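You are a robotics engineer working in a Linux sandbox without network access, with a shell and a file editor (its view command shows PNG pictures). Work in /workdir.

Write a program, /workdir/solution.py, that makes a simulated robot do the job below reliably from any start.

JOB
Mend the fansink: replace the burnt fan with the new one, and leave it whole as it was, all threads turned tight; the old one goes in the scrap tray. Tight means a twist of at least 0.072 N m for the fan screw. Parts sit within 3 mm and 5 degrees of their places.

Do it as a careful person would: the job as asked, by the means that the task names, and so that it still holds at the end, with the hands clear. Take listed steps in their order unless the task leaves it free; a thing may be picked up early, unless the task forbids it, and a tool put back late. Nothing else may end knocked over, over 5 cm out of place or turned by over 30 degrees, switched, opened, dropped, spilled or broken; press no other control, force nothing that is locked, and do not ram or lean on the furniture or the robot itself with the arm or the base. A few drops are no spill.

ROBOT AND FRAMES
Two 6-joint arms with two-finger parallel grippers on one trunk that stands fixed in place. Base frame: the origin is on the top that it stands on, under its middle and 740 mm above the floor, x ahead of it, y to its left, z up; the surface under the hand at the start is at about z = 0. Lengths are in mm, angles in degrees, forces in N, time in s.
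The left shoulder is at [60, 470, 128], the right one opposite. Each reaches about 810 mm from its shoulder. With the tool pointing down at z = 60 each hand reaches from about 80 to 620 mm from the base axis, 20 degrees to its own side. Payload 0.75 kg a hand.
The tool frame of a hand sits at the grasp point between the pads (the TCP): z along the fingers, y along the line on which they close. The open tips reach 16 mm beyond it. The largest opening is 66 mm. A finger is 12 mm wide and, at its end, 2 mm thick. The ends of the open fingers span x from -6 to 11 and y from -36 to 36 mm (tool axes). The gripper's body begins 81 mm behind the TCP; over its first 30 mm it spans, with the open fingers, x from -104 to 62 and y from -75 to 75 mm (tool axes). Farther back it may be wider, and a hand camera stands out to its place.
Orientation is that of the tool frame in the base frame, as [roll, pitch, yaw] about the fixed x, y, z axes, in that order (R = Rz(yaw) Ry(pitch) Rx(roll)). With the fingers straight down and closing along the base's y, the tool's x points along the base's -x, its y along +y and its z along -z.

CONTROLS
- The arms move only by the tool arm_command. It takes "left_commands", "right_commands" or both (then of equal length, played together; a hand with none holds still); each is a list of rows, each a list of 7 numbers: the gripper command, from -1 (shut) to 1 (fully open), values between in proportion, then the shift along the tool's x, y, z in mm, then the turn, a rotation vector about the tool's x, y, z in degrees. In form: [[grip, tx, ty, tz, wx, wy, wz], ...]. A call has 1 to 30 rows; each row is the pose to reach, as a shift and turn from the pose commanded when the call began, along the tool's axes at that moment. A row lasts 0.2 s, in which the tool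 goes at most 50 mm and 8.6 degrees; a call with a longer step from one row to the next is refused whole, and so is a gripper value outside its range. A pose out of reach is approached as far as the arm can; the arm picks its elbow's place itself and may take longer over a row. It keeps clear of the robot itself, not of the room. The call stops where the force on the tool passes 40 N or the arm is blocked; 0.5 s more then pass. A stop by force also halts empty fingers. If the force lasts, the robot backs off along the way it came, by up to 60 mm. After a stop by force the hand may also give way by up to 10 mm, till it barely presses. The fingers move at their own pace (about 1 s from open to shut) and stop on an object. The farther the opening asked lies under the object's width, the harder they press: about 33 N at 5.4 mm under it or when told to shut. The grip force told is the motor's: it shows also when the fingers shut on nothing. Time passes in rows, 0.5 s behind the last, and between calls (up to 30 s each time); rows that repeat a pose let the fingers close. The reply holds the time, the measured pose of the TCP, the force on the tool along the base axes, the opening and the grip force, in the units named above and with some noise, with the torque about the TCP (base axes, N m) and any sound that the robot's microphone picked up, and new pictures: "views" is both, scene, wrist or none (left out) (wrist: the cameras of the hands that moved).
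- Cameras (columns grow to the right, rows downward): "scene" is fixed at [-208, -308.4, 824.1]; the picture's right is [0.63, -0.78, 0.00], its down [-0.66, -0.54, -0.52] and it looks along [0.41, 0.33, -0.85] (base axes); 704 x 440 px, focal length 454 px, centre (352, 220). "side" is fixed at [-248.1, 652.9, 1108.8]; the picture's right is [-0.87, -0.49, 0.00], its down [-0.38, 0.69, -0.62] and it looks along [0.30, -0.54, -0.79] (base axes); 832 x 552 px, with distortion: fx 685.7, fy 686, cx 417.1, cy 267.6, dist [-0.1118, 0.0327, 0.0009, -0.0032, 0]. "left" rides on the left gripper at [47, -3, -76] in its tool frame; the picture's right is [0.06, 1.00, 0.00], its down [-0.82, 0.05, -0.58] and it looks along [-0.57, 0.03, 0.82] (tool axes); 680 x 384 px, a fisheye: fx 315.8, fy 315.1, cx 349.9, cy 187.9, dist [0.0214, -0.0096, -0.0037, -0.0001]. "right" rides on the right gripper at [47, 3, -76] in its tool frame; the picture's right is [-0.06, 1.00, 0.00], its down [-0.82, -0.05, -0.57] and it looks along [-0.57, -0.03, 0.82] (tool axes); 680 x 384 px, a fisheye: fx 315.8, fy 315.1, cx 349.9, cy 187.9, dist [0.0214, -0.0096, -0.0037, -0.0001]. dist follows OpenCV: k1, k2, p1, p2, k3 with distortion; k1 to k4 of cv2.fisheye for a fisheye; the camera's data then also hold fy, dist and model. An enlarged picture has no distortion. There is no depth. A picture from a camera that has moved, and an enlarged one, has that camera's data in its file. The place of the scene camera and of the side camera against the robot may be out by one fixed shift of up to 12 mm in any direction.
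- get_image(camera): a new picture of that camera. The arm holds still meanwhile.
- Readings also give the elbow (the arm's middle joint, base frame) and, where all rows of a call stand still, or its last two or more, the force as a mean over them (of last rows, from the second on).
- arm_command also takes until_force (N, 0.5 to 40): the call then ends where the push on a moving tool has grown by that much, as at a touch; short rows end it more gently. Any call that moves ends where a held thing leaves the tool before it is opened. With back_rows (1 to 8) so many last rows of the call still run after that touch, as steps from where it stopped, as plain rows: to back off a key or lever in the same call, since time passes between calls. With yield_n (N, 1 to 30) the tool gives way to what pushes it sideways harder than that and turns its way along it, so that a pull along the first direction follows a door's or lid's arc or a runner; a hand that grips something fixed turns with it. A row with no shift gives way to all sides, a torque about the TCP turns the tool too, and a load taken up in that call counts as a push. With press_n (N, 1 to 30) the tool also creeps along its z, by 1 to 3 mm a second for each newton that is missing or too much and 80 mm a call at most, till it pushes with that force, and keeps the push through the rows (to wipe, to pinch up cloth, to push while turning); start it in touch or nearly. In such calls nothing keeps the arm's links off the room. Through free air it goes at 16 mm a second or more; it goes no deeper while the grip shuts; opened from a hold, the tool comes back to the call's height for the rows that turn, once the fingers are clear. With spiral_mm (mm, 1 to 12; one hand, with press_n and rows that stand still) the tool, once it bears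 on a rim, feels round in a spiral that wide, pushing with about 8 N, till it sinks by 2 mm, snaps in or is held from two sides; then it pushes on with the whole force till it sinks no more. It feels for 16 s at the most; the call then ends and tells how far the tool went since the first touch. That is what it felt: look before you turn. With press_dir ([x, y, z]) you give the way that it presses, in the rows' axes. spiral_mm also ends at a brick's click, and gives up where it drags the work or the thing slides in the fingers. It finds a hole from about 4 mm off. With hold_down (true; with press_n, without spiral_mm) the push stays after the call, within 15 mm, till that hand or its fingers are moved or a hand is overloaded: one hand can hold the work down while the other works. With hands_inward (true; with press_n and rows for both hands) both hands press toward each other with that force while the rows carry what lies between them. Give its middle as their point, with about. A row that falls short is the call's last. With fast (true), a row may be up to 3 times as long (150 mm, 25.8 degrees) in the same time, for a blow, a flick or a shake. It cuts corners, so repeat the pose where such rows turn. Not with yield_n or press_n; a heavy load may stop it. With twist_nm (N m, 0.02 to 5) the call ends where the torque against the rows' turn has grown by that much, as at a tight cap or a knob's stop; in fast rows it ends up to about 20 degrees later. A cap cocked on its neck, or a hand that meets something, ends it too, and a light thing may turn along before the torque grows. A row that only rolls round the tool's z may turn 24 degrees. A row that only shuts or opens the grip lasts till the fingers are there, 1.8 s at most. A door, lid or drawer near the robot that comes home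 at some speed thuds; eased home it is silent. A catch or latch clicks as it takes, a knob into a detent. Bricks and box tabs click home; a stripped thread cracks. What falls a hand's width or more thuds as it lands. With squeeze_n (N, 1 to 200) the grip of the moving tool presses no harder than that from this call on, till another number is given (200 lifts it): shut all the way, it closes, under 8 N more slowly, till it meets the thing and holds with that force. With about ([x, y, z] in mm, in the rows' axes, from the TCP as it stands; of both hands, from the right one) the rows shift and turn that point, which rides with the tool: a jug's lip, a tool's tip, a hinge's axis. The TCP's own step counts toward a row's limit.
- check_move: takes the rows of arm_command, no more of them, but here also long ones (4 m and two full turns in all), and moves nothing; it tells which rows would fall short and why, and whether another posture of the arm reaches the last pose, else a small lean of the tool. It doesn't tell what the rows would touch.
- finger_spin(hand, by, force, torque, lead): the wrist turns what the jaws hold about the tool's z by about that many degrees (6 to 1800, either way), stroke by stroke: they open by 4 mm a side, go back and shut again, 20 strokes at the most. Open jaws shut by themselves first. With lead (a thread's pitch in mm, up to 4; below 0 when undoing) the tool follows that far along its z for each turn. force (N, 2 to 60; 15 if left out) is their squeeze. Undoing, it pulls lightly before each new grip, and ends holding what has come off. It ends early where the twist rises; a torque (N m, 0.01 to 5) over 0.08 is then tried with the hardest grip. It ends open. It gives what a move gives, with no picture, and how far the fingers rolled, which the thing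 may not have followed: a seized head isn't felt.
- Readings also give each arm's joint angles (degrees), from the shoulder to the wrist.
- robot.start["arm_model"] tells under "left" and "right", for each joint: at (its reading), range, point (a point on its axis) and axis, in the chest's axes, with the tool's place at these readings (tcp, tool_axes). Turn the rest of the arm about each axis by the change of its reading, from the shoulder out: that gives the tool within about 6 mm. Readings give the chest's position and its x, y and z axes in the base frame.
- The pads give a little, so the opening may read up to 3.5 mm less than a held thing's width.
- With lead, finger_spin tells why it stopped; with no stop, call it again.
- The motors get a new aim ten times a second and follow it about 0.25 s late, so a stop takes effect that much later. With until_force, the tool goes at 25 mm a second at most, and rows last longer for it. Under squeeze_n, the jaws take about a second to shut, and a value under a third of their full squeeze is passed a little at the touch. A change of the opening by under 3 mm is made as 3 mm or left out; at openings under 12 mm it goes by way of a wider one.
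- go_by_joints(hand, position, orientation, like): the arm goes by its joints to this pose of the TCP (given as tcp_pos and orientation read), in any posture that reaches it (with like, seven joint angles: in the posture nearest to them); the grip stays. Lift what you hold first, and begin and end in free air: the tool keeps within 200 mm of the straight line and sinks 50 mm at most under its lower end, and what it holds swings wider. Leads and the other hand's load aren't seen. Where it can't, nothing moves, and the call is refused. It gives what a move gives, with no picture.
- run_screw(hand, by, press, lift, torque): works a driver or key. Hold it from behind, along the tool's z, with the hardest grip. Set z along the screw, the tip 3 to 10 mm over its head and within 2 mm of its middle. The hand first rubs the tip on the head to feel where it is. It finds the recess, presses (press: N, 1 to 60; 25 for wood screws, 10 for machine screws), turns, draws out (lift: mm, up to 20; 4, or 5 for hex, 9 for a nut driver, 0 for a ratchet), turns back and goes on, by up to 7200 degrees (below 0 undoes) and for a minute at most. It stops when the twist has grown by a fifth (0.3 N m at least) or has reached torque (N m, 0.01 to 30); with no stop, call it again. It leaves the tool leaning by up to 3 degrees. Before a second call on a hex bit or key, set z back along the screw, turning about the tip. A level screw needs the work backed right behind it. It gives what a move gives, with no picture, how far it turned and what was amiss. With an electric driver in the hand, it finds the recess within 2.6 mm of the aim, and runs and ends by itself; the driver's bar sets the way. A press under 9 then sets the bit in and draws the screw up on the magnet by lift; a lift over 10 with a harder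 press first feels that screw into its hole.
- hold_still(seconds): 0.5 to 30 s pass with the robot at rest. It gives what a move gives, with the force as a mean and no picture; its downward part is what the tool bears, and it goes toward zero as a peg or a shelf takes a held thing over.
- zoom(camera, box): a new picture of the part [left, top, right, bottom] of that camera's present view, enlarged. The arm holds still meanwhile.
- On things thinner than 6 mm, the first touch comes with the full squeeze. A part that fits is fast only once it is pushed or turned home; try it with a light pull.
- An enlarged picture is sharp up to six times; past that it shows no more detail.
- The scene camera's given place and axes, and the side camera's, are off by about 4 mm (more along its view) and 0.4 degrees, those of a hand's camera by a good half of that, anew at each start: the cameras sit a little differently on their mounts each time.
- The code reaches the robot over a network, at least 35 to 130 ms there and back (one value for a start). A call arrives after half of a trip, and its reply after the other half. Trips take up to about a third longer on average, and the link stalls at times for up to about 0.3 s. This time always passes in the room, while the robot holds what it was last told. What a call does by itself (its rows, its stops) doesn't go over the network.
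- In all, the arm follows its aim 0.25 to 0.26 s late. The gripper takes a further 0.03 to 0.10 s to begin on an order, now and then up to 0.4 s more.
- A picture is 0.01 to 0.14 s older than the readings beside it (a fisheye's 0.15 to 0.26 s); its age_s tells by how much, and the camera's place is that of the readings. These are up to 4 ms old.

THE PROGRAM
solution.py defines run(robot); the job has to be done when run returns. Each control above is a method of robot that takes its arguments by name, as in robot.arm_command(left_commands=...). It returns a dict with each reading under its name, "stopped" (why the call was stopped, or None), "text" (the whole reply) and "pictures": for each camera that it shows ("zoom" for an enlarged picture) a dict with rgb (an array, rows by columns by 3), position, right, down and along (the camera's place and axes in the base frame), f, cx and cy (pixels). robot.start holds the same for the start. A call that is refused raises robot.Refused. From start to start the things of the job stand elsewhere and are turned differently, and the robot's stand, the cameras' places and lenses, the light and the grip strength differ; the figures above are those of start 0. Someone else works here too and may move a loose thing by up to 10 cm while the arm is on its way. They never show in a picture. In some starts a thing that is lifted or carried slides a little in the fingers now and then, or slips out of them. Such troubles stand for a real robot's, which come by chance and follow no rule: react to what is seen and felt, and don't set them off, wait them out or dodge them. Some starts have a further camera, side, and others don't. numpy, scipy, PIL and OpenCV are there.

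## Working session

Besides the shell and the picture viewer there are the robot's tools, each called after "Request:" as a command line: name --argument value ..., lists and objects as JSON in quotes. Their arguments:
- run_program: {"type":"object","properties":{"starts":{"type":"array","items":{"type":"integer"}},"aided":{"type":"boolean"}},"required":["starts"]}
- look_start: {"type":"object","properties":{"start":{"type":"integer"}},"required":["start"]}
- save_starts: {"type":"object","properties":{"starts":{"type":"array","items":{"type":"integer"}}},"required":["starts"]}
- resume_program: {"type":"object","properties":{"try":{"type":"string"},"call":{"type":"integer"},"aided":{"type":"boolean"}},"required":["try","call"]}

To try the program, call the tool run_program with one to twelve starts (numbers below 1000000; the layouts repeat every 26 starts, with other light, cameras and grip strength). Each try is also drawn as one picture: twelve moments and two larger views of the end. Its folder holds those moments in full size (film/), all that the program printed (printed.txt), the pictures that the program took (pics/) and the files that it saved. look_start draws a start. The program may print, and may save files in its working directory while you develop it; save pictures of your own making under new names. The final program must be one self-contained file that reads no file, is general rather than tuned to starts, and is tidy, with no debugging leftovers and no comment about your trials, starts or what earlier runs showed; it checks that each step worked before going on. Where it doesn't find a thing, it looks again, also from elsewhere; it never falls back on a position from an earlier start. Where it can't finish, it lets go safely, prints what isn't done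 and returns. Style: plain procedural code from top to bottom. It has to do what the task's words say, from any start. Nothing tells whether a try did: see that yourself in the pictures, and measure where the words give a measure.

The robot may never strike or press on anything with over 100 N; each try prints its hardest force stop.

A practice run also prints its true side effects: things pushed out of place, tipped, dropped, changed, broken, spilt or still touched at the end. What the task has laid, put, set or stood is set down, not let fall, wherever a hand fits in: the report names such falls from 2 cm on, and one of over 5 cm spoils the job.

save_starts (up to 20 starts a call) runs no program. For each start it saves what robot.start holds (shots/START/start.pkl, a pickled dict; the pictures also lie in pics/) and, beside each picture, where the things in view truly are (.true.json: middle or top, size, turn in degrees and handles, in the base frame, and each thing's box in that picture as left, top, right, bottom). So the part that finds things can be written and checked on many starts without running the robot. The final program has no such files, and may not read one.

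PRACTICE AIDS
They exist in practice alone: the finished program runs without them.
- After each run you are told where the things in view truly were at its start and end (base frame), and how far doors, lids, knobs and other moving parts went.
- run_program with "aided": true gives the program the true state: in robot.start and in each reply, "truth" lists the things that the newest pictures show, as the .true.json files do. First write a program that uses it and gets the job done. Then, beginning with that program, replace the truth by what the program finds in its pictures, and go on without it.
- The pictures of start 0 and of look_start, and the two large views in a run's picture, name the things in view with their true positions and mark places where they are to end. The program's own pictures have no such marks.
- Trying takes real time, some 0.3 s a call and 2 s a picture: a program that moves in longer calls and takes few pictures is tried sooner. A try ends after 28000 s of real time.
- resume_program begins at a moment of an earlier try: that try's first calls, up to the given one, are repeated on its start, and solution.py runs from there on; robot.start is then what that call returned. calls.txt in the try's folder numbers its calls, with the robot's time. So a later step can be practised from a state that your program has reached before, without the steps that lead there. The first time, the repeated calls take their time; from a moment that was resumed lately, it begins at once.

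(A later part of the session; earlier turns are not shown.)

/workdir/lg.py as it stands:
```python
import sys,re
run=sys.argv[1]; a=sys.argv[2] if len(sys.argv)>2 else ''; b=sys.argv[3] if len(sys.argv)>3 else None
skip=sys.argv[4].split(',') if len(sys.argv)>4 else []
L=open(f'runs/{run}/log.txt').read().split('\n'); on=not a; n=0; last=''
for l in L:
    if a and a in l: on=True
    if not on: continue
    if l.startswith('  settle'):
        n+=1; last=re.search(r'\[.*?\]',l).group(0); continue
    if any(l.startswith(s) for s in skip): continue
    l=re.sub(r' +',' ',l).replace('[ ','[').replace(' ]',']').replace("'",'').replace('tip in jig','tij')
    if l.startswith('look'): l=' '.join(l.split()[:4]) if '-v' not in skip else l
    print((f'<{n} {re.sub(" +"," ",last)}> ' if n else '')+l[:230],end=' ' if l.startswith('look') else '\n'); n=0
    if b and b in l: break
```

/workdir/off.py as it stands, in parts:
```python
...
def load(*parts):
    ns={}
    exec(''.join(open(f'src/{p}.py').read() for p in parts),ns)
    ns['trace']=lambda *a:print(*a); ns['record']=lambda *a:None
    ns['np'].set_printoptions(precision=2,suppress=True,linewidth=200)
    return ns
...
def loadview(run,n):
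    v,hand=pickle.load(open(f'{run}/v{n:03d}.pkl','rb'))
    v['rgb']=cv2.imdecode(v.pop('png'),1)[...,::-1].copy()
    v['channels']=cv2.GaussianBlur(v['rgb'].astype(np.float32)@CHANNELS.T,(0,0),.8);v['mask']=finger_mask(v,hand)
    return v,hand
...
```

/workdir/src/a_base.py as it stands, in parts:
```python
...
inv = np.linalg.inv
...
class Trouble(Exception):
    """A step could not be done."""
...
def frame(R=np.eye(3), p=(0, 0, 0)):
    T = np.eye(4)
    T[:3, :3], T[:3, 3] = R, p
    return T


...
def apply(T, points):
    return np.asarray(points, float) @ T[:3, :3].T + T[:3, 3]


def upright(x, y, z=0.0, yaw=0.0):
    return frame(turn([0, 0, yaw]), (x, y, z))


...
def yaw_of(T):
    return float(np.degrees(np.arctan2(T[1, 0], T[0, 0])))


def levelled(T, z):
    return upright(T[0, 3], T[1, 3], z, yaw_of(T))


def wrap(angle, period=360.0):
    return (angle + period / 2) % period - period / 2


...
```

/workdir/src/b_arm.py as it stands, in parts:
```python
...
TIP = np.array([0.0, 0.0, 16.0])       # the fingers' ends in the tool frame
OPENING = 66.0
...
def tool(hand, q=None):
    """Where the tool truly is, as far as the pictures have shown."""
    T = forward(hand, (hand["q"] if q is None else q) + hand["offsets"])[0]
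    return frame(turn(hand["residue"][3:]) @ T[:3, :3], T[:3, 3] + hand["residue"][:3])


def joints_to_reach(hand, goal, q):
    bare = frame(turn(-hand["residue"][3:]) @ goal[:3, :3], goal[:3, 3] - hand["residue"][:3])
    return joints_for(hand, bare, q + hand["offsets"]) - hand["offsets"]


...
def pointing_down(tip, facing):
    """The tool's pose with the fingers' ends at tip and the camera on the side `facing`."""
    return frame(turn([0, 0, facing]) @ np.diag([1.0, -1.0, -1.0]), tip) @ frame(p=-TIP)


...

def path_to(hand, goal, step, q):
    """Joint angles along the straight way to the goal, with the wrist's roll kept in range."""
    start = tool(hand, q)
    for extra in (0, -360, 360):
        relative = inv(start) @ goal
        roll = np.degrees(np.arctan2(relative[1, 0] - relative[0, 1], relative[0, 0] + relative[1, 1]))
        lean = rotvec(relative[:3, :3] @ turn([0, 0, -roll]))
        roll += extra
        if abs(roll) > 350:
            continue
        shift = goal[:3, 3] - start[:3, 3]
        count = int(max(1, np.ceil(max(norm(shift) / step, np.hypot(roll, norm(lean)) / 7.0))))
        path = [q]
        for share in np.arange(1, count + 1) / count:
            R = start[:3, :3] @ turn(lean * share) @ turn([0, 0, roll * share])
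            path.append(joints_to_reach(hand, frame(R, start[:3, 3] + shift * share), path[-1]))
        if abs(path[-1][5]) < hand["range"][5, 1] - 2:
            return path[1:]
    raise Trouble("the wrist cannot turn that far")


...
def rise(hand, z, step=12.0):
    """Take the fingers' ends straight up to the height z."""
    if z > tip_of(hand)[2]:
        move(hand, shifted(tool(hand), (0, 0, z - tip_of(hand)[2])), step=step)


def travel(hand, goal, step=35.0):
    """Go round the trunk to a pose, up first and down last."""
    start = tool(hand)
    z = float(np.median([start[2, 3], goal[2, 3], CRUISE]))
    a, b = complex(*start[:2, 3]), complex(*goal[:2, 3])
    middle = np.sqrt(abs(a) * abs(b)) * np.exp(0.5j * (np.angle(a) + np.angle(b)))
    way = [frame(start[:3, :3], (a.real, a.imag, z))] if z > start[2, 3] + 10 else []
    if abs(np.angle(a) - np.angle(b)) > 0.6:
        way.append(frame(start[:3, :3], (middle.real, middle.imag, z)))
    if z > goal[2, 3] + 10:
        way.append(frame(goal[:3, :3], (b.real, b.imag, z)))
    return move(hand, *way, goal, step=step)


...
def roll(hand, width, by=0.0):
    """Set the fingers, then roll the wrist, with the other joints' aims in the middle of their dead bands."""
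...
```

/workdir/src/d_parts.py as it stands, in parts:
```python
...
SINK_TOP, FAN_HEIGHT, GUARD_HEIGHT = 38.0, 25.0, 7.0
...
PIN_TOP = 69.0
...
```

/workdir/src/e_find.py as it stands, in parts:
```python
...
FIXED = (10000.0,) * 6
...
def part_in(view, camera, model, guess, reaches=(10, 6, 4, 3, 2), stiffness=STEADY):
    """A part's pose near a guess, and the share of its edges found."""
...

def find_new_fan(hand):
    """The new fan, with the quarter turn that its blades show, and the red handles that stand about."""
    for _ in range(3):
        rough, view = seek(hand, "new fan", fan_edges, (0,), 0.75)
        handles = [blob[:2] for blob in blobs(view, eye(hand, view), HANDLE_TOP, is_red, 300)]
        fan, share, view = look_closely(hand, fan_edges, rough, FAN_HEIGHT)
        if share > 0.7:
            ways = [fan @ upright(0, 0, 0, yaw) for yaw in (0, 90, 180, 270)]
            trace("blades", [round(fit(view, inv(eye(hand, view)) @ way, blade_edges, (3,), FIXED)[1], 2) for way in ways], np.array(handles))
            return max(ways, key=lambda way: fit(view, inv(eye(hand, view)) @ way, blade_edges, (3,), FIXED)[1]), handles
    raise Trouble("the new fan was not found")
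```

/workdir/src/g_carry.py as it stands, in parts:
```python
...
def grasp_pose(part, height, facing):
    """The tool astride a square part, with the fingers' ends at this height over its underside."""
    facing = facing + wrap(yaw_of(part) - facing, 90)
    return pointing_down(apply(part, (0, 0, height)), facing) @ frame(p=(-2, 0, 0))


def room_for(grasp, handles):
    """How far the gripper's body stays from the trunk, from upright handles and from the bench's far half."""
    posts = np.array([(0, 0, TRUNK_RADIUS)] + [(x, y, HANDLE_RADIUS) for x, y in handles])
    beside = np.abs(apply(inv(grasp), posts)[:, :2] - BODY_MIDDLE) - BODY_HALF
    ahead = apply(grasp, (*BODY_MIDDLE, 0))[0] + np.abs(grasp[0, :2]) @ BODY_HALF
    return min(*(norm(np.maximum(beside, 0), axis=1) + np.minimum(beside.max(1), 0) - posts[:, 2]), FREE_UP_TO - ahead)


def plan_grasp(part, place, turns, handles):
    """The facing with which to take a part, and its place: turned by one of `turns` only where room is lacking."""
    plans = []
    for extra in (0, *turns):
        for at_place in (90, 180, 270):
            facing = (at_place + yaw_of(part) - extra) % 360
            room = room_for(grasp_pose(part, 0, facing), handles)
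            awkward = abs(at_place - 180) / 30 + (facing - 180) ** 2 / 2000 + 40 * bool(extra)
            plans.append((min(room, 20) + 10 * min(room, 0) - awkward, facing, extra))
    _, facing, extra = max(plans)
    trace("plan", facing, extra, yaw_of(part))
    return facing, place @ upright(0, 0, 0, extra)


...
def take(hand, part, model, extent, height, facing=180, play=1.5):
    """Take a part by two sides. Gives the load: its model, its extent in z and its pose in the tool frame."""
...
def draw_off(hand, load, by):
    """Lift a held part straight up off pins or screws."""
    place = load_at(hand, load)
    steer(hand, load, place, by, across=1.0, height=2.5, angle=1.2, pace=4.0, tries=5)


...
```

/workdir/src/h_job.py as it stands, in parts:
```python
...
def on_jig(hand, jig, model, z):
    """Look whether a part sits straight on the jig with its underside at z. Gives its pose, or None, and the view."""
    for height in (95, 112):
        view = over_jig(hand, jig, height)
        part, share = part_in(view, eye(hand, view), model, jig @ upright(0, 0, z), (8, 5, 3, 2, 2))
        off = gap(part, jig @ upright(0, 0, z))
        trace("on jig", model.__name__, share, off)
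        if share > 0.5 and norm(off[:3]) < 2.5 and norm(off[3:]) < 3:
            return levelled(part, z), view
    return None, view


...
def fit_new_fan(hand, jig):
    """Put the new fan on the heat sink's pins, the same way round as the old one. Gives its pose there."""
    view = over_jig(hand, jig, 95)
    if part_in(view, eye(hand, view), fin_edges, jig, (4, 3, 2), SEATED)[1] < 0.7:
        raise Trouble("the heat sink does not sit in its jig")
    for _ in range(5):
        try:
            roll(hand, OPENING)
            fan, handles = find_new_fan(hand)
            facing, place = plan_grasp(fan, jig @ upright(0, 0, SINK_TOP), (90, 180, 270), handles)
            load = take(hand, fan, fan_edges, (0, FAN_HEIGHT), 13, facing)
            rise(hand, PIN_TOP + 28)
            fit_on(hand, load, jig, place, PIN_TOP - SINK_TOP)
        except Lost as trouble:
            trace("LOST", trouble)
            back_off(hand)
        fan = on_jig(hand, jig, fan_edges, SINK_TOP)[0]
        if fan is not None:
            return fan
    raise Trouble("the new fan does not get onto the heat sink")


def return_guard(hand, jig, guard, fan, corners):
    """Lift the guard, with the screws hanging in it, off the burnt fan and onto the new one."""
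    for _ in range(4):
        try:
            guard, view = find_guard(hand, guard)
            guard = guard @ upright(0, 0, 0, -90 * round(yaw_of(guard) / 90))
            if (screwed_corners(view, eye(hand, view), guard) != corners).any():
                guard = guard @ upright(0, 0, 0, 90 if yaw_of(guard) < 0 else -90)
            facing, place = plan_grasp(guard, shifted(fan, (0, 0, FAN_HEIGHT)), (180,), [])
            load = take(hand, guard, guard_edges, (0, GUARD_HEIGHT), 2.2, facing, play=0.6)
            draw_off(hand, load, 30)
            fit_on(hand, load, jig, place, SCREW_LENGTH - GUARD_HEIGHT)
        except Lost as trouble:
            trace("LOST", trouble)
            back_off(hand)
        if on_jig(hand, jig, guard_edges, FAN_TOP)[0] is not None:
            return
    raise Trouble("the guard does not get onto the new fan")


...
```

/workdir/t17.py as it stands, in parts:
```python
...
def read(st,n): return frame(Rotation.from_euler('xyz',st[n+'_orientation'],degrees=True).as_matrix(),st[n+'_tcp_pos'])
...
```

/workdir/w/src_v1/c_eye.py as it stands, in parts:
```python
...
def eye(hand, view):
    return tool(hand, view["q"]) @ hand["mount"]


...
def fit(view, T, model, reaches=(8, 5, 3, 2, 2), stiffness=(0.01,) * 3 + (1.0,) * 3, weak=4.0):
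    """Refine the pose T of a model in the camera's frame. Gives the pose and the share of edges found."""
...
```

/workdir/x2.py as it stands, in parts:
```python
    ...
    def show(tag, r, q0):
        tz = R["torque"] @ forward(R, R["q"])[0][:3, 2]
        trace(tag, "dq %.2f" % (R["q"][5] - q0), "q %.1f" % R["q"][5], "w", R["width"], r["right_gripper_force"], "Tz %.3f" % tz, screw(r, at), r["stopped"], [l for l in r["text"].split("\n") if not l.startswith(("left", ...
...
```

```bash
cd /workdir && for s in 6 23; do echo == $s; python3 lg.py 022_start$s "SAVE s2" "TROUBLE" mount,locate | cut -c1-220 | head -30; done; grep -H "LOST\|TROUBLE\|^plan\|^blades" runs/022_start*/log.txt | sed 's/runs.022_//; s/.log.txt//' | cut -c1-120
```

```text
== 6
SAVE s2.pkl t 293.3
NOTE t 296.5 right tip [120.29 -9.69 93.6] w 15.6 None ["right joints allow a turn about the tools z of: [90.0, -260.0]"]
look 24 t 296.5 NOTE t 299.6 right tip [120.62 -11.07 92.55] w 66.0 None ["right joints allow a turn about the tools z of: [90.0, -260.0]"]
NOTE t 302.5 right tip [118.89 -220.32 301.19] w 66.0 None ["right joints allow a turn about the tools z of: [90.0, -250.0]"]
look 25 t 302.5 seek new fan 0.94 [108.92 -302.07 3.36] 7.2
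NOTE t 307.1 right tip [111.08 -299.79 84.09] w 66.0 None ["right joints allow a turn about the tools z of: [90.0, -250.0]"]
look 26 t 307.1 closely fan_edges 0.99 [110.28 -304.68 0.92] 96.52
blades [0.95, 0.0, 0.05, 0.05] [[79.75 27.65]
 [4.55 -240.09]]
plan 186.52 0 96.52
NOTE t 309.9 right tip [110.67 -299.72 82.98] w 66.0 None ["right joints allow a turn about the tools z of: [90.0, -250.0]"]
NOTE t 311.4 right tip [112.53 -304.7 37.66] w 66.0 None ["right joints allow a turn about the tools z of: [100.0, -240.0]"]
look 27 t 311.4 take 0.91 [0.56 -0.14 0.11 0. -0.01 0.1]
<1 [ 0.52 -0.14 -4.92]> NOTE t 313.6 right tip [113.9 -303.8 35.26] w 66.0 None ["right joints allow a turn about the tools z of: [100.0, -240.0]"]
<1 [-1.07 -0.79 -3.23]> NOTE t 314.4 right tip [113.12 -305.3 32.95] w 66.0 None ["right joints allow a turn about the tools z of: [100.0, -240.0]"]
<2 [ -0.29 0.71 -18.92]> NOTE t 315.2 right tip [112.56 -305.57 29.96] w 66.0 None ["right joints allow a turn about the tools z of: [100.0, -240.0]"]
<1 [ 0.26 0.98 -15.93]> NOTE t 316.0 right tip [112.82 -305.2 26.75] w 66.0 None ["right joints allow a turn about the tools z of: [100.0, -240.0]"]
<1 [ 0.01 0.6 -12.72]> NOTE t 316.8 right tip [112.55 -305.72 23.64] w 66.0 None ["right joints allow a turn about the tools z of: [100.0, -240.0]"]
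<1 [ 0.27 1.12 -9.61]> NOTE t 317.6 right tip [112.89 -304.97 21.22] w 66.0 None ["right joints allow a turn about the tools z of: [100.0, -240.0]"]
<1 [-0.06 0.38 -7.19]> NOTE t 318.5 right tip [112.44 -305.74 18.32] w 66.0 None ["right joints allow a turn about the tools z of: [100.0, -240.0]"]
<1 [ 0.38 1.15 -4.3 ]> NOTE t 319.3 right tip [112.79 -304.84 16.13] w 66.0 None ["right joints allow a turn about the tools z of: [100.0, -240.0]"]
<1 [ 0.03 0.24 -2.1 ]> NOTE t 320.1 right tip [113.04 -304.53 14.23] w 66.0 None ["right joints allow a turn about the tools z of: [100.0, -240.0]"]
<1 [-0.21 -0.06 -0.2 ]> NOTE t 322.1 right tip [113.16 -304.24 14.87] w 59.1 None ["right joints allow a turn about the tools z of: [100.0, -240.0]"]
look 28 t 322.1 load 0.86 [-0.55 0.44 -0.53 -0.39 -0.18 0.18] [(w fan, 99, -295, 13, 6, 0), (guard, 56, 210, 33, -89, 0), (t fan, 56, 210, 17, -89, 0)]
NOTE t 325.4 right tip [112.2 -305.75 98.42] w 59.1 None ["right joints allow a turn about the tools z of: [100.0, -240.0]"]
TROUBLE the wrist cannot turn that far
== 23
SAVE s2.pkl t 296.7
NOTE t 299.9 right tip [126.63 5.3 96.77] w 15.8 None ["right joints allow a turn about the tools z of: [90.0, -260.0]"]
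look 24 t 299.9 NOTE t 302.9 right tip [126.46 5.29 95.39] w 65.6 None ["right joints allow a turn about the tools z of: [90.0, -260.0]"]
NOTE t 305.9 right tip [119.39 -220.73 302.28] w 65.6 None ["right joints allow a turn about the tools z of: [90.0, -250.0]"]
look 25 t 305.9 seek new fan 0.91 [164.94 -167.38 8.59] 81.18
NOTE t 309.9 right tip [162.57 -168.09 84.62] w 65.6 None ["right joints allow a turn about the tools z of: [100.0, -250.0]"]
look 26 t 309.9 closely fan_edges 0.99 [166.88 -166.12 1.29] 81.44
blades [0.08, 0.95, 0.02, 0.02] [[82.59 37.32]
 [8.45 -226.28]
 [195.65 59.12]
 [195.45 101.48]]
plan 261.44 0 171.44
NOTE t 312.4 right tip [162.44 -168.68 83.64] w 65.6 None ["right joints allow a turn about the tools z of: [100.0, -250.0]"]
NOTE t 316.0 right tip [168.68 -164.5 36.11] w 65.6 None ["right joints allow a turn about the tools z of: [180.0, -160.0]"]
look 27 t 316.0 take 0.91 [0.25 0.25 -0.47 0.01 -0. -0.03]
<1 [-1.39 0.7 -3.19]> NOTE t 317.9 right tip [167.42 -164.4 31.43] w 65.6 None ["right joints allow a turn about the tools z of: [180.0, -160.0]"]
<2 [ 0.01 0.5 -17.61]> NOTE t 318.7 right tip [167.4 -163.27 29.6] w 65.6 None ["right joints allow a turn about the tools z of: [180.0, -170.0]"]
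<1 [ 0.03 -0.62 -15.78]> NOTE t 319.4 right tip [167.35 -162.88 28.2] w 65.6 None ["right joints allow a turn about the tools z of: [180.0, -170.0]"]
<1 [ 0.08 -1.02 -14.38]> NOTE t 320.1 right tip [166.91 -165.15 25.01] w 65.6 None ["right joints allow a turn about the tools z of: [180.0, -170.0]"]
<1 [ 0.52 1.25 -11.19]> NOTE t 320.9 right tip [166.93 -164.96 21.91] w 65.6 None ["right joints allow a turn about the tools z of: [180.0, -170.0]"]
<1 [ 0.5 1.06 -8.09]> NOTE t 321.6 right tip [167.09 -165.03 19.42] w 65.6 None ["right joints allow a turn about the tools z of: [180.0, -170.0]"]
<1 [ 0.34 1.13 -5.6 ]> NOTE t 322.4 right tip [167.08 -164.87 16.42] w 65.6 None ["right joints allow a turn about the tools z of: [180.0, -170.0]"]
<1 [ 0.35 0.97 -2.6 ]> NOTE t 323.1 right tip [167.39 -163.98 13.82] w 65.6 None ["right joints allow a turn about the tools z of: [180.0, -170.0]"]
<1 [ 0.04 0.08 -0. ]> NOTE t 325.0 right tip [167.34 -163.99 13.8] w 59.0 None ["right joints allow a turn about the tools z of: [180.0, -170.0]"]
look 28 t 325.0 load 0.87 [0.1 -0.06 0.09 0.34 -0.35 0.] [(w fan, 153, -171, 13, 82, 0), (guard, 49, 219, 33, -90, 0), (t fan, 49, 219, 17, -90, 0)]
NOTE t 328.1 right tip [165.51 -166.8 95.64] w 59.0 None ["right joints allow a turn about the tools z of: [180.0, -160.0]"]
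TROUBLE the wrist cannot turn that far
start1:blades [0.06, 0.94, 0.0, 0.02] [[ 103.74   38.85]
start1:plan 201.29 0 111.29
start1:plan 185.18 0 5.18
start10:blades [0.97, 0.0, 0.05, 0.02] [[  88.06   20.23]
start10:plan 242.56 0 62.56
start10:plan 179.77 0 -0.23
start13:blades [0.0, 0.05, 0.0, 0.92] [[   6.8  -221.83]]
start13:plan 225.55 0 -44.45
start13:plan 180.82 0 0.82
start19:blades [0.94, 0.02, 0.05, 0.03] [[  72.23   29.76]
start19:plan 165.88 0 75.88
start19:plan 182.41 0 2.41
start2:blades [1.0, 0.0, 0.05, 0.11] [[ 114.13   49.84]
start2:plan 219.93 0 39.93
start2:LOST a part slipped out of the fingers
start2:blades [0.98, 0.0, 0.03, 0.08] [[ 114.16   50.12]
start2:plan 218.93 0 38.93
start2:LOST a part is not where it was
start2:blades [0.98, 0.0, 0.06, 0.08] [[ 113.11   49.86]
start2:plan 225.84 0 45.84
start2:plan 176.46 0 -3.54
start21:blades [0.95, 0.02, 0.03, 0.02] [[   3.14 -238.48]]
start21:plan 212.56 0 32.56
start21:plan 181.45 0 1.45
start22:blades [0.0, 0.06, 0.1, 0.95] [[  -0.87 -232.61]
start22:plan 153.13 0 -26.87
start22:plan 181.93 0 1.93
start23:blades [0.08, 0.95, 0.02, 0.02] [[  82.59   37.32]
start23:plan 261.44 0 171.44
start23:TROUBLE the wrist cannot turn that far
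start24:blades [0.94, 0.0, 0.02, 0.06] [[  87.49   24.84]
start24:plan 204.09 0 24.09
start24:plan 179.94 0 -0.06
start25:blades [0.05, 0.08, 0.95, 0.0] [[ 123.53   45.91]
start25:plan 129.32 0 -140.68
start25:plan 179.66 0 -0.34
start3:blades [0.06, 0.95, 0.0, 0.03] [[  59.36   15.03]
start3:plan 250.43 0 160.43
start3:plan 183.56 0 3.56
start6:blades [0.95, 0.0, 0.05, 0.05] [[  79.75   27.65]
start6:plan 186.52 0 96.52
start6:TROUBLE the wrist cannot turn that far
```

```bash
cd /workdir && cat off.py; cat t45.py; cat > t60.py <<'E'
from off import *
import pickle,glob
for s in (1,3,19,6,23,2,10,13,21,22,24,25):
    left,right,jig,corners=pickle.load(open(f'runs/022_start{s}/s1.pkl','rb'))
    out=[]
    q=joints_to_reach(right,pointing_down(apply(jig,(0,0,90)),180),right['q'])
    for z in (50,90):
      for f in (180,130,90):
        q=joints_to_reach(right,pointing_down(apply(jig,(0,0,z)),f+yaw_of(jig))@frame(p=(-2,0,0)),q)
      out.append(round(q[5],1))
    print(s,jig[:2,3],round(yaw_of(jig),1),out,right['range'][5],right['offsets'])
E
python3 t60.py
```

```text
import pickle,glob,os,sys
def load(*parts):
    ns={}
    exec(''.join(open(f'src/{p}.py').read() for p in parts),ns)
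    ns['trace']=lambda *a:print(*a); ns['record']=lambda *a:None
    ns['np'].set_printoptions(precision=2,suppress=True,linewidth=200)
    return ns
globals().update(load(*[os.path.basename(f)[:-3] for f in sorted(glob.glob('src/[a-z]_*.py'))]))
def loadview(run,n):
    v,hand=pickle.load(open(f'{run}/v{n:03d}.pkl','rb'))
    v['rgb']=cv2.imdecode(v.pop('png'),1)[...,::-1].copy()
    v['channels']=cv2.GaussianBlur(v['rgb'].astype(np.float32)@CHANNELS.T,(0,0),.8);v['mask']=finger_mask(v,hand)
    return v,hand
def draw(v,s=1.5,fits=None):
    im=cv2.resize(v['rgb'][...,::-1],None,fx=s,fy=s,interpolation=cv2.INTER_CUBIC)
    for T,E,good in fits or [v['last_fit']]:
        for u,g in zip(pixels(v,apply(T,E[:,:3])),good):
            cv2.circle(im,tuple(np.round(((u+.5)*s-.5)*16).astype(int).tolist()),20,(0,220,0) if g else (0,0,255),-1,cv2.LINE_AA,4)
    return im
from off import *
import json
for s in sorted(int(d) for d in os.listdir('shots') if d.isdigit()):
    T={}
    for f in glob.glob(f'shots/{s}/pics/*.true.json'):
        d=json.load(open(f))
        for t in (d if isinstance(d,list) else d.get('things',d)):
            if 'centre' in t: T[t['name']]=t
    if 'new fan' not in T: print(s,'?'); continue
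    x,y,_=T['new fan']['centre']; jy=T['burnt fan']['centre'][1]; part=upright(x,y,0,T['new fan']['yaw']+90); place=upright(110,jy,38,0.1)
    H=[(-10,jy-233)]; f=best_facing(part,place,H)
    print(s,(int(x),int(y)),'g',round(f),'p',round((f-yaw_of(part))%360),'room',round(room_for(grasp_pose(part,0,f),H)),end=' | ')
1 [116.59 -54.  ] 5.3 [np.float64(168.4), np.float64(168.4)] [-175.  175.] [ 3.56 -0.37 -0.28  1.65 -0.59  3.07]
3 [112.92   7.35] 3.7 [np.float64(171.1), np.float64(171.1)] [-175.  175.] [ 2.51  0.49 -0.58  1.56  1.06  2.41]
19 [107.42   0.17] 2.4 [np.float64(171.0), np.float64(171.0)] [-175.  175.] [ 2.39  0.27 -0.51 -0.79 -0.02  2.48]
6 [119.04  -8.56] 0.4 [np.float64(173.5), np.float64(173.5)] [-175.  175.] [ 0.07 -0.37 -0.01  1.62 -1.44 -0.3 ]
23 [123.63   5.42] -0.6 [np.float64(176.4), np.float64(176.4)] [-175.  175.] [-1.29 -0.45 -0.13  4.34  0.9  -1.68]
2 [105.46  -4.71] -3.1 [np.float64(175.8), np.float64(175.8)] [-175.  175.] [-1.72  0.03  0.46 -2.24 -0.84 -1.35]
10 [102.06 -43.89] -0.0 [np.float64(172.8), np.float64(172.8)] [-175.  175.] [ 0.34 -0.25  0.13 -1.14  1.2   0.59]
13 [116.73  14.91] 1.0 [np.float64(175.3), np.float64(175.3)] [-175.  175.] [ 0.07 -0.11  0.17  3.95  1.98 -0.21]
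21 [112.61  -3.27] 1.0 [np.float64(172.5), np.float64(172.5)] [-175.  175.] [ 1.06  0.12 -0.14  0.3  -0.81  1.02]
22 [105.11   5.08] 2.2 [np.float64(171.6), np.float64(171.6)] [-175.  175.] [ 2.02  0.17 -0.28 -0.63  0.73  2.1 ]
24 [102.49  -2.37] -0.6 [np.float64(173.0), np.float64(173.0)] [-175.  175.] [ 0.49  0.13  0.1  -2.62 -0.27  0.86]
25 [106.65  -5.75] -0.5 [np.float64(172.9), np.float64(173.0)] [-175.  175.] [ 0.44  0.34 -0.19 -1.8  -0.82  0.77]
```

```bash
cd /workdir && cat > t61.py <<'E'
from off import *
import json
left,right,jig,corners=pickle.load(open(f'runs/022_start10/s1.pkl','rb'))
right['offsets']*=0; right['residue']*=0
for s in sorted(int(d) for d in os.listdir('shots') if d.isdigit()):
    T={}
    for f in glob.glob(f'shots/{s}/pics/*.true.json'):
        d=json.load(open(f))
        for t in (d if isinstance(d,list) else d.get('things',d)):
            if 'centre' in t: T[t['name']]=t
    if 'new fan' not in T: print(s,'?'); continue
    x,y,_=T['new fan']['centre']; jy=T['burnt fan']['centre'][1]; part=upright(x,y,0,T['new fan']['yaw']+90); place=upright(110,jy,38,0.1)
    H=[(-10,jy-233)]; o=[]
    q0=joints_to_reach(right,pointing_down((x,y,13),180),right['q'])
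    for p in (180,270,90,0):
        g=(p+yaw_of(part))%360
        o.append(f"p{p}: g {g:4.0f} room {room_for(grasp_pose(part,0,g),H):4.0f} q7 {wrap(q0[5]+180-g):5.0f}")
    print(f"{s:2d} ({x:4.0f},{y:5.0f}) jy {jy:4.0f} |",' | '.join(o))
E
python3 t61.py; grep -ho "turn about the tool.s z of: \[[0-9.]*" runs/022_start*/log.txt | sort | uniq -c | sort -k8 | head -8
```

```text
 0 (  69, -186) jy  -50 | p180: g  179 room   14 q7    89 | p270: g  269 room   23 q7    -1 | p90: g   89 room  -13 q7   179 | p0: g  359 room    8 q7   -91
 1 (  99, -233) jy  -50 | p180: g  286 room   29 q7   -25 | p270: g   16 room   -2 q7  -115 | p90: g  196 room   44 q7    65 | p0: g  106 room   29 q7   155
 2 ( 107, -288) jy    0 | p180: g  223 room   30 q7    32 | p270: g  313 room   -1 q7   -58 | p90: g  133 room   45 q7   122 | p0: g   43 room   30 q7  -148
 3 ( 150, -161) jy    0 | p180: g  337 room   40 q7   -83 | p270: g   67 room   35 q7  -173 | p90: g  247 room   40 q7     7 | p0: g  157 room   23 q7    97
 4 ( 127, -157) jy    0 | p180: g   39 room   33 q7  -141 | p270: g  129 room   48 q7   129 | p90: g  309 room   64 q7   -51 | p0: g  219 room   43 q7    39
 6 (  99, -296) jy    0 | p180: g  276 room   12 q7   -19 | p270: g    6 room  -16 q7  -109 | p90: g  186 room   27 q7    71 | p0: g   96 room   15 q7   161
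 7 ( 162, -193) jy    0 | p180: g  192 room   19 q7    58 | p270: g  282 room   52 q7   -32 | p90: g  102 room   43 q7   148 | p0: g   12 room   56 q7  -122
 8 (  91, -159) jy    0 | p180: g  175 room   20 q7    89 | p270: g  265 room   15 q7    -1 | p90: g   85 room    4 q7   179 | p0: g  355 room   -7 q7   -91
 9 ( 127, -178) jy    0 | p180: g  131 room   47 q7   126 | p270: g  221 room   44 q7    36 | p90: g   41 room   18 q7  -144 | p0: g  311 room   49 q7   -54
10 ( 134, -285) jy  -50 | p180: g  243 room   39 q7     5 | p270: g  333 room    8 q7   -85 | p90: g  153 room   38 q7    95 | p0: g   63 room   39 q7  -175
11 ( 114, -269) jy    0 | p180: g  308 room  -14 q7   -53 | p270: g   38 room   15 q7  -143 | p90: g  218 room   19 q7    37 | p0: g  128 room   30 q7   127
12 ( 165, -188) jy    0 | p180: g  339 room   36 q7   -90 | p270: g   69 room   43 q7  -180 | p90: g  249 room   27 q7     0 | p0: g  159 room    9 q7    90
13 ( 112, -232) jy    0 | p180: g  134 room   13 q7   124 | p270: g  224 room   15 q7    34 | p90: g   44 room   -6 q7  -146 | p0: g  314 room   -2 q7   -56
16 ( 134, -119) jy    0 | p180: g  179 room   59 q7    79 | p270: g  269 room   42 q7   -11 | p90: g   89 room   53 q7   169 | p0: g  359 room   31 q7  -101
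17 ( 176, -150) jy    0 | p180: g  155 room   -4 q7    95 | p270: g  245 room   11 q7     5 | p90: g   65 room   31 q7  -175 | p0: g  335 room   38 q7   -85
19 (  67, -248) jy    0 | p180: g  254 room  -12 q7    14 | p270: g  344 room  -43 q7   -76 | p90: g  164 room    3 q7   104 | p0: g   74 room  -12 q7  -166
21 ( 142, -141) jy    0 | p180: g  211 room   29 q7    45 | p270: g  301 room   63 q7   -45 | p90: g  121 room   39 q7   135 | p0: g   31 room   57 q7  -135
22 ( 124, -143) jy    0 | p180: g  151 room   47 q7   108 | p270: g  241 room   59 q7    18 | p90: g   61 room   23 q7  -162 | p0: g  331 room   52 q7   -72
23 ( 153, -171) jy    0 | p180: g  352 room   33 q7   -99 | p270: g   82 room   63 q7   171 | p90: g  262 room   58 q7    -9 | p0: g  172 room   32 q7    81
24 (  85, -207) jy    0 | p180: g  205 room   22 q7    59 | p270: g  295 room    7 q7   -31 | p90: g  115 room    7 q7   149 | p0: g   25 room  -24 q7  -121
25 ( 161, -246) jy    0 | p180: g   40 room   33 q7  -154 | p270: g  130 room   13 q7   116 | p90: g  310 room   35 q7   -64 | p0: g  220 room   10 q7    26
26 (  69, -186) jy  -50 | p180: g  179 room   14 q7    89 | p270: g  269 room   23 q7    -1 | p90: g   89 room  -13 q7   179 | p0: g  359 room    8 q7   -91
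31 ( 117, -168) jy    0 | p180: g   22 room   21 q7  -123 | p270: g  112 room   52 q7   147 | p90: g  292 room   52 q7   -33 | p0: g  202 room   57 q7    57
    208 turn about the tool's z of: [0.0
   1146 turn about the tool's z of: [10.0
     57 turn about the tool's z of: [100.0
     30 turn about the tool's z of: [110.0
      6 turn about the tool's z of: [120.0
     14 turn about the tool's z of: [130.0
     91 turn about the tool's z of: [140.0
     14 turn about the tool's z of: [150.0
```

```bash
cd /workdir && cat > t62.py <<'E'
from off import *
import json
for s in sorted(int(d) for d in os.listdir('shots') if d.isdigit())[:26]:
    T={}
    for f in glob.glob(f'shots/{s}/pics/*.true.json'):
        d=json.load(open(f))
        for t in (d if isinstance(d,list) else d.get('things',d)):
            if 'centre' in t: T[(t['name'],tuple(t['centre']))]=t
    print(s,[(k[0],[int(c) for c in t['centre']],[int(c) for c in t['size']],int(t['yaw'])) for k,t in T.items() if not any(w in k[0] for w in('fan','guard','sink','tray','screw','jig'))])
E
python3 t62.py | cut -c1-260; python3 lg.py 022_start2 "SAVE s2" "SAVE s3" mount,locate,NOTE | cut -c1-200 | head -40
```

```text
0 [('cold plate leaflet', [347, -264, 133], [420, 193, 265], 93), ('hose fitting', [615, 174, 23], [22, 22, 32], 90), ('hex driver', [602, 290, 69], [32, 28, 130], 90), ('copper base plate', [580, -210, 9], [112, 56, 18], 90), ('skived fin insert', [695, 0, 7]
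1 [('cold plate leaflet', [346, -258, 133], [420, 193, 265], 90), ('dust cap', [535, 121, 10], [14, 14, 20], 90), ('dust cap', [535, 179, 10], [14, 14, 20], 90), ('manifold block', [580, -355, 8], [112, 56, 16], 90), ('copper base plate', [580, -210, 9], [112,
2 [('cold plate leaflet', [336, -210, 133], [420, 193, 265], 90), ('hose fitting', [615, 176, 23], [22, 22, 32], 90), ('hose fitting', [615, 224, 23], [22, 22, 32], 90), ('copper base plate', [580, -160, 9], [112, 56, 18], 90), ('manifold block', [580, -305, 8
3 [('cold plate leaflet', [336, -210, 133], [420, 193, 265], 90), ('dust cap', [535, 171, 10], [14, 14, 20], 90), ('dust cap', [535, 229, 10], [14, 14, 20], 90), ('hose fitting', [615, 176, 23], [22, 22, 32], 90), ('hex driver', [602, 340, 69], [32, 28, 130], 
4 [('cold plate leaflet', [336, -210, 133], [420, 193, 265], 90), ('dust cap', [535, 171, 10], [14, 14, 20], 90), ('dust cap', [535, 229, 10], [14, 14, 20], 90), ('manifold block', [580, -305, 8], [112, 56, 16], 90), ('hex driver', [601, 341, 69], [32, 28, 130
6 [('cold plate leaflet', [336, -210, 133], [420, 193, 265], 90), ('dust cap', [535, 171, 10], [14, 14, 20], 90), ('dust cap', [535, 229, 10], [14, 14, 20], 90), ('hose fitting', [615, 176, 23], [22, 22, 32], 90), ('hose fitting', [615, 224, 23], [22, 22, 32],
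7 [('cold plate leaflet', [336, -210, 133], [420, 193, 265], 90), ('dust cap', [535, 229, 10], [14, 14, 20], 90), ('dust cap', [535, 171, 10], [14, 14, 20], 90), ('copper base plate', [580, -160, 9], [112, 56, 18], 90), ('hex driver', [602, 340, 69], [32, 28, 
8 [('cold plate leaflet', [342, -212, 133], [420, 193, 265], 91), ('copper base plate', [580, -160, 9], [112, 56, 18], 90), ('manifold block', [580, -305, 8], [112, 56, 16], 90), ('hex driver', [602, 340, 69], [32, 28, 130], 90), ('fibre gasket', [685, -160, 1
9 [('dust cap', [535, 171, 10], [14, 14, 20], 90), ('cold plate leaflet', [336, -210, 133], [420, 193, 265], 90), ('manifold block', [580, -305, 8], [112, 56, 16], 90), ('hose fitting', [615, 224, 23], [22, 22, 32], 90), ('hex driver', [601, 341, 69], [32, 28,
10 [('cold plate leaflet', [349, -267, 133], [420, 193, 265], 93), ('dust cap', [535, 121, 10], [14, 14, 20], 90), ('dust cap', [535, 179, 10], [14, 14, 20], 90), ('hose fitting', [615, 126, 23], [22, 22, 32], 90), ('copper base plate', [580, -210, 9], [112, 5
11 [('cold plate leaflet', [336, -210, 133], [420, 193, 265], 90), ('copper base plate', [580, -160, 9], [112, 56, 18], 90), ('manifold block', [580, -305, 8], [112, 56, 16], 90), ('dust cap', [535, 229, 10], [14, 14, 20], 90), ('fibre gasket', [685, -160, 18]
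12 [('cold plate leaflet', [336, -210, 133], [420, 193, 265], 90), ('dust cap', [535, 229, 10], [14, 14, 20], 90), ('dust cap', [535, 171, 10], [14, 14, 20], 90), ('hex driver', [601, 341, 69], [32, 28, 130], 90), ('hose fitting', [615, 224, 23], [22, 22, 32],
13 [('cold plate leaflet', [336, -210, 133], [420, 193, 265], 90), ('copper base plate', [580, -160, 9], [112, 56, 18], 90), ('hose fitting', [615, 224, 23], [22, 22, 32], 90), ('manifold block', [580, -305, 8], [112, 56, 16], 90), ('fibre gasket', [685, -160,
16 [('cold plate leaflet', [336, -210, 133], [420, 193, 265], 90), ('copper base plate', [580, -160, 9], [112, 56, 18], 90), ('dust cap', [535, 171, 10], [14, 14, 20], 90), ('dust cap', [535, 229, 10], [14, 14, 20], 90), ('hex driver', [602, 340, 69], [32, 28,
17 [('cold plate leaflet', [336, -210, 133], [420, 193, 265], 90), ('copper base plate', [580, -160, 9], [112, 56, 18], 90), ('dust cap', [535, 171, 10], [14, 14, 20], 90), ('dust cap', [535, 229, 10], [14, 14, 20], 90), ('hex driver', [602, 340, 69], [32, 28,
19 [('cold plate leaflet', [336, -210, 133], [420, 193, 265], 90), ('dust cap', [535, 171, 10], [14, 14, 20], 90), ('manifold block', [580, -305, 8], [112, 56, 16], 90), ('hose fitting', [615, 176, 23], [22, 22, 32], 90), ('hose fitting', [615, 224, 23], [22, 
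21 [('cold plate leaflet', [336, -210, 133], [420, 193, 265], 90), ('hex driver', [602, 340, 69], [32, 28, 130], 90), ('hose fitting', [615, 224, 23], [22, 22, 32], 90), ('copper base plate', [580, -160, 9], [112, 56, 18], 90), ('manifold block', [580, -305, 8
22 [('hex driver', [601, 341, 69], [32, 28, 130], 90), ('dust cap', [535, 229, 10], [14, 14, 20], 90), ('dust cap', [535, 171, 10], [14, 14, 20], 90), ('hose fitting', [615, 224, 23], [22, 22, 32], 90), ('cold plate leaflet', [336, -210, 133], [420, 193, 265],
23 [('dust cap', [535, 171, 10], [14, 14, 20], 90), ('dust cap', [535, 229, 10], [14, 14, 20], 90), ('cold plate leaflet', [336, -210, 133], [420, 193, 265], 90), ('hex driver', [601, 341, 69], [32, 28, 130], 90), ('hose fitting', [615, 176, 23], [22, 22, 32],
24 [('cold plate leaflet', [336, -210, 133], [420, 193, 265], 90), ('copper base plate', [580, -160, 9], [112, 56, 18], 90), ('hose fitting', [615, 176, 23], [22, 22, 32], 90), ('manifold block', [580, -305, 8], [112, 56, 16], 90), ('fibre gasket', [685, -160,
25 [('cold plate leaflet', [336, -210, 133], [420, 193, 265], 90), ('copper base plate', [580, -160, 9], [112, 56, 18], 90), ('dust cap', [535, 171, 10], [14, 14, 20], 90), ('dust cap', [535, 229, 10], [14, 14, 20], 90), ('manifold block', [580, -305, 8], [112
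26 [('cold plate leaflet', [347, -264, 133], [420, 193, 265], 92), ('copper base plate', [580, -210, 9], [112, 56, 18], 90), ('hose fitting', [615, 174, 23], [22, 22, 32], 90), ('manifold block', [580, -355, 8], [112, 56, 16], 90), ('hex driver', [602, 290, 69
31 [('cold plate leaflet', [336, -210, 133], [420, 193, 265], 90), ('copper base plate', [580, -160, 9], [112, 56, 18], 90), ('hose fitting', [615, 224, 23], [22, 22, 32], 90), ('hex driver', [602, 340, 69], [32, 28, 130], 90), ('manifold block', [580, -305, 8
SAVE s2.pkl t 297.1
look 24 t 300.1 look 25 t 306.1 seek new fan 0.88 [90.57 -291.02 1.79] 39.83
look 26 t 310.4 closely fan_edges 0.9 [90.41 -293.46 -0.69] 39.93
blades [1.0, 0.0, 0.05, 0.11] [[114.13 49.84]
 [-16.45 -229.29]]
plan 219.93 0 39.93
look 27 t 315.5 take 0.97 [-0.41 -0.43 -0.38 0. -0. 0.02]
<12 [-0.15 -0.08 -0.16]> look 28 t 326.3 load 0.91 [0.37 0.03 -0.24 0.05 0.03 0.03] [(w fan, 107, -289, 13, -47, 0), (guard, 91, 245, 33, -91, 0), (screw, 115, 220, 24, 152, 0), (t fan, 91, 246, 17, -
LOST a part slipped out of the fingers
look 29 t 337.6 on jig fan_edges 0.3 [-0.04 0.33 1.18 -0. -0. -0.17]
look 30 t 340.0 on jig fan_edges 0.29 [-1.89 2.39 2.7 -0. -0. -0.1]
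look 31 t 345.7 seek new fan 0.91 [90.72 -292.42 2.91] 39.03
look 32 t 349.9 closely fan_edges 0.92 [90.36 -294.54 -0.56] 38.93
blades [0.98, 0.0, 0.03, 0.08] [[114.16 50.12]
 [-14.25 -229.83]]
plan 218.93 0 38.93
look 33 t 354.9 take 0.02 [3.38 2.73 1.55 0. 0. -0.03]
LOST a part is not where it was
look 34 t 362.5 on jig fan_edges 0.28 [-1.47 -1.84 1.04 0. -0. -0.18]
look 35 t 364.9 on jig fan_edges 0.3 [0.27 -0.22 3.06 -0. -0. -0.09]
look 36 t 370.4 seek new fan 0.93 [146.16 -212.56 5.92] 45.01
look 37 t 374.7 closely fan_edges 0.89 [145.82 -212.47 -0.06] 45.84
blades [0.98, 0.0, 0.06, 0.08] [[113.11 49.86]
 [-13.85 -230.6]]
plan 225.84 0 45.84
look 38 t 380.0 take 0.95 [0.03 -0.15 -0.26 0. 0. 0.01]
<13 [ 0.07 0.34 -0.37]> look 39 t 391.7 load 0.91 [0.15 -0.4 -0.18 0.11 -0.01 -0.2] [(w fan, 160, -206, 13, -41, 0), (guard, 91, 245, 33, -91, 0), (screw, 115, 220, 24, 152, 0), (t fan, 91, 246, 17, -
look 40 t 398.2 load 0.86 [-0.03 -0. -0. 0.03 -0.02 0.01] [(w fan, 110, 0, 88, -90, 1), (guard, 91, 245, 33, -91, 0), (screw, 115, 220, 24, 152, 0), (t fan, 91, 246, 17, -91, 0)]
<6 [-0.36 -0.18 0.24]> look 41 t 403.5 load 0.88 [-0.02 0. 0.02 0.02 0.02 0.01] [(w fan, 111, 0, 83, -90, 0), (guard, 91, 245, 33, -91, 0), (screw, 115, 220, 24, 152, 0), (t fan, 91, 246, 17, -91, 0)]
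<6 [ 0.26 -0.3 -0.55]> entered True [0.26 -0.3 -27.05 0.01 -0.06 -0.15] [0.3 1.9 4.5]
<14 [-0.14 -0.1 -0.72]> look 42 t 418.1 load 0.79 [0.09 0.05 -0.13 -0.07 0.06 -0.02] [(w fan, 110, 0, 51, -90, 0), (guard, 91, 245, 33, -91, 0), (screw, 115, 220, 24, 152, 0), (t fan, 91, 246, 17, -91
home [-0.05 0.05 -0.64 0.24 0.01 0.08] [0.42 3.43 2.38]
<4 [0.35 0.41 3.13]> look 43 t 424.9 on jig fan_edges 0.96 [0.12 0.25 0.73 0. 0.01 0.03]
SAVE s3.pkl t 430.3
```

```bash
cd /workdir && cat > t63.py <<'E'
from off import *
import re
trace=lambda *a:None
for run in sorted(glob.glob('runs/02[02]_start*')):
    if not os.path.exists(run+'/s3.pkl'): continue
    L=open(run+'/log.txt').read().split('SAVE s3')[0]
    n=int(re.findall(r'^look (\d+)',L,re.M)[-1])
    v,hand=loadview(run,n)
    S=pickle.load(open(run+'/s3.pkl','rb')); fan=S[5]; jig=S[2]
    cam=eye(hand,v)
    f2,sh=part_in(v,cam,fan_edges,fan,(8,5,3,2,2))
    print(run[5:],round(sh,2),[round(fit(v,inv(cam)@f2@upright(0,0,0,y),blade_edges,(3,),FIXED)[1],2) for y in (0,90,180,270)],[round(fit(v,inv(cam)@fan@upright(0,0,0,y),blade_edges,(3,),FIXED)[1],2) for y in (0,90,180,270)])
E
python3 t63.py
cat > t64.py <<'E'
from off import *
for run in sorted(glob.glob('runs/02[02]_start*')):
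    if not os.path.exists(run+'/s1.pkl'): continue
    left,right,jig,corners=pickle.load(open(run+'/s1.pkl','rb'))
    q=joints_to_reach(right,pointing_down(apply(jig,(0,0,90)),180),right['q'])
    print(run[9:],[round(float(joints_to_reach(right,pointing_down(apply(jig,(*c,72)),100),q)[5]),1) for c in corners],end=' | ')
E
python3 t64.py
```

```text
020_start0 0.97 [0.71, 0.0, 0.02, 0.06] [0.62, 0.0, 0.02, 0.17]
020_start11 0.93 [0.06, 0.7, 0.02, 0.08] [0.06, 0.68, 0.02, 0.05]
020_start12 0.94 [0.1, 0.13, 0.83, 0.0] [0.06, 0.08, 0.75, 0.02]
020_start16 0.95 [0.79, 0.0, 0.11, 0.11] [0.59, 0.0, 0.14, 0.14]
020_start17 0.96 [0.73, 0.0, 0.1, 0.08] [0.52, 0.0, 0.05, 0.13]
020_start4 0.89 [0.05, 0.13, 0.68, 0.02] [0.02, 0.17, 0.52, 0.02]
020_start7 0.96 [0.78, 0.0, 0.03, 0.03] [0.48, 0.0, 0.06, 0.03]
020_start8 0.88 [0.78, 0.02, 0.08, 0.13] [0.76, 0.0, 0.1, 0.1]
020_start9 0.97 [0.02, 0.06, 0.14, 0.86] [0.0, 0.02, 0.1, 0.84]
022_start1 0.76 [0.75, 0.02, 0.02, 0.03] [0.46, 0.02, 0.02, 0.05]
022_start10 0.88 [0.83, 0.0, 0.03, 0.1] [0.41, 0.0, 0.14, 0.08]
022_start13 0.92 [0.83, 0.02, 0.1, 0.06] [0.56, 0.02, 0.02, 0.05]
022_start19 0.89 [0.79, 0.02, 0.05, 0.06] [0.51, 0.0, 0.08, 0.11]
022_start2 0.96 [0.73, 0.0, 0.06, 0.1] [0.67, 0.0, 0.06, 0.08]
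022_start21 0.86 [0.76, 0.0, 0.08, 0.05] [0.67, 0.0, 0.06, 0.1]
022_start22 0.85 [0.81, 0.02, 0.05, 0.03] [0.65, 0.0, 0.08, 0.08]
022_start24 0.95 [0.73, 0.02, 0.06, 0.14] [0.7, 0.0, 0.08, 0.1]
022_start25 0.92 [0.75, 0.0, 0.03, 0.14] [0.52, 0.0, 0.05, 0.05]
022_start3 0.94 [0.81, 0.0, 0.08, 0.06] [0.75, 0.0, 0.05, 0.11]
start0 [160.1, 167.4] | start11 [160.5, 167.0] | start12 [161.3, 167.8] | start13 [163.0, 169.3] | start16 [159.5, 166.0] | start17 [160.2, 166.6] | start2 [159.2, 165.7] | start4 [161.2, 167.6] | start7 [160.8, 167.3] | start8 [158.6, 165.2] | start9 [160.3, 166.9] | start1 [159.8, 167.3] | start10 [158.9, 166.3] | start13 [163.0, 169.4] | start19 [160.0, 166.5] | start2 [159.2, 165.8] | start21 [160.1, 166.7] | start22 [160.5, 167.0] | start23 [162.4, 168.8] | start24 [159.1, 165.6] | start25 [159.0, 165.6] | start3 [161.4, 167.9] | start6 [160.5, 167.1] | 
```

```bash
cd /workdir && rm -rf w/src_v2 && cp -r src w/src_v2 && python3 - <<'E'
import re
def sub(f,a,b):
    s=open('src/'+f).read(); assert s.count(a)==1,(f,a,s.count(a)); open('src/'+f,'w').write(s.replace(a,b))
sub('b_arm.py','''def path_to(hand, goal, step, q):''','''def wrist_room(hand, pose):
    """How many degrees the wrist's roll stays from its stops at a pose of the tool."""
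    return hand["range"][5, 1] - abs(wrap(joints_to_reach(hand, pose, hand["q"])[5]))


def path_to(hand, goal, step, q):''')
sub('b_arm.py','''way.append(frame(start[:3, :3], (middle.real, middle.imag, z)))''','''way.append(pointing_down((middle.real, middle.imag, z - TIP[2]), 180))''')
sub('g_carry.py','''def plan_grasp(part, place, turns, handles):''','''def plan_grasp(hand, part, place, turns, handles):''')
sub('g_carry.py','''            room = room_for(grasp_pose(part, 0, facing), handles)
            awkward = abs(at_place - 180) / 30 + (facing - 180) ** 2 / 2000 + 40 * bool(extra)
            plans.append((min(room, 20) + 10 * min(room, 0) - awkward, facing, extra))
''','''            grasp = grasp_pose(part, 0, facing)
            if min(wrist_room(hand, grasp), wrist_room(hand, grasp_pose(place, 0, at_place))) > 8:
                room = room_for(grasp, handles)
                awkward = abs(at_place - 180) / 30 + (facing - 180) ** 2 / 2000 + 30 * bool(extra) + abs(extra) / 9
                plans.append((min(room, 20) + 10 * min(room, 0) - awkward, facing, extra))
''')
sub('e_find.py','''def find_new_fan(hand):
    """The new fan, with the quarter turn that its blades show, and the red handles that stand about."""''','''def by_its_blades(view, camera, fan):
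    """A fan's pose with the quarter turn that its blades show."""
    ways = [fan @ upright(0, 0, 0, yaw) for yaw in (0, 90, 180, 270)]
    trace("blades", [round(fit(view, inv(camera) @ way, blade_edges, (3,), FIXED)[1], 2) for way in ways])
    return max(ways, key=lambda way: fit(view, inv(camera) @ way, blade_edges, (3,), FIXED)[1])


def find_new_fan(hand):
    """The new fan, and the red handles that stand about."""''')
s=open('src/e_find.py').read()
a=s.index('            ways = [fan @ upright(0, 0, 0, yaw) for yaw in (0, 90, 180, 270)]\n            trace("blades", [round(fit(view, inv(eye'); b=s.index('    raise Trouble("the new fan was not found")')
open('src/e_find.py','w').write(s[:a]+'            return by_its_blades(view, eye(hand, view), fan), handles\n'+s[b:])
sub('h_job.py','''    for _ in range(5):
        try:
            roll(hand, OPENING)
            fan, handles = find_new_fan(hand)
            facing, place = plan_grasp(fan, jig @ upright(0, 0, SINK_TOP), (90, 180, 270), handles)
            load = take(hand, fan, fan_edges, (0, FAN_HEIGHT), 13, facing)
            rise(hand, PIN_TOP + 28)
''','''    on_pins = None
    for _ in range(7):
        try:
            roll(hand, OPENING)
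            fan, handles = find_new_fan(hand) if on_pins is None else (on_pins, [])
            facing, place = plan_grasp(hand, fan, jig @ upright(0, 0, SINK_TOP), (90, -90, 180), handles)
            load = take(hand, fan, fan_edges, (0, FAN_HEIGHT), 13, facing)
            if on_pins is not None:
                draw_off(hand, load, PIN_TOP - SINK_TOP + 3)
            rise(hand, PIN_TOP + 28)
''')
sub('h_job.py','''        fan = on_jig(hand, jig, fan_edges, SINK_TOP)[0]
        if fan is not None:
            return fan
''','''        on_pins, view = on_jig(hand, jig, fan_edges, SINK_TOP)
        if on_pins is not None:
            on_pins = by_its_blades(view, eye(hand, view), on_pins)
            if abs(yaw_of(inv(jig) @ on_pins)) < 45:
                return on_pins
''')
sub('h_job.py','plan_grasp(guard,','plan_grasp(hand, guard,')
sub('h_job.py','''            return levelled(part, z), view
    return None''','''            return levelled(part, part[2, 3]), view
    return None''')
E
grep -n "on_jig(" src/h_job.py; ./mk.sh
```

```text
26:def on_jig(hand, jig, model, z):
40:    guard, view = on_jig(hand, jig, guard_edges, FAN_TOP)
70:    guard = on_jig(hand, jig, guard_edges, FAN_TOP)[0]
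113:        on_pins, view = on_jig(hand, jig, fan_edges, SINK_TOP)
136:        if on_jig(hand, jig, guard_edges, FAN_TOP)[0] is not None:
146:    if on_jig(hand, jig, guard_edges, FAN_TOP)[0] is None:
undefined set() unused ['run']
```

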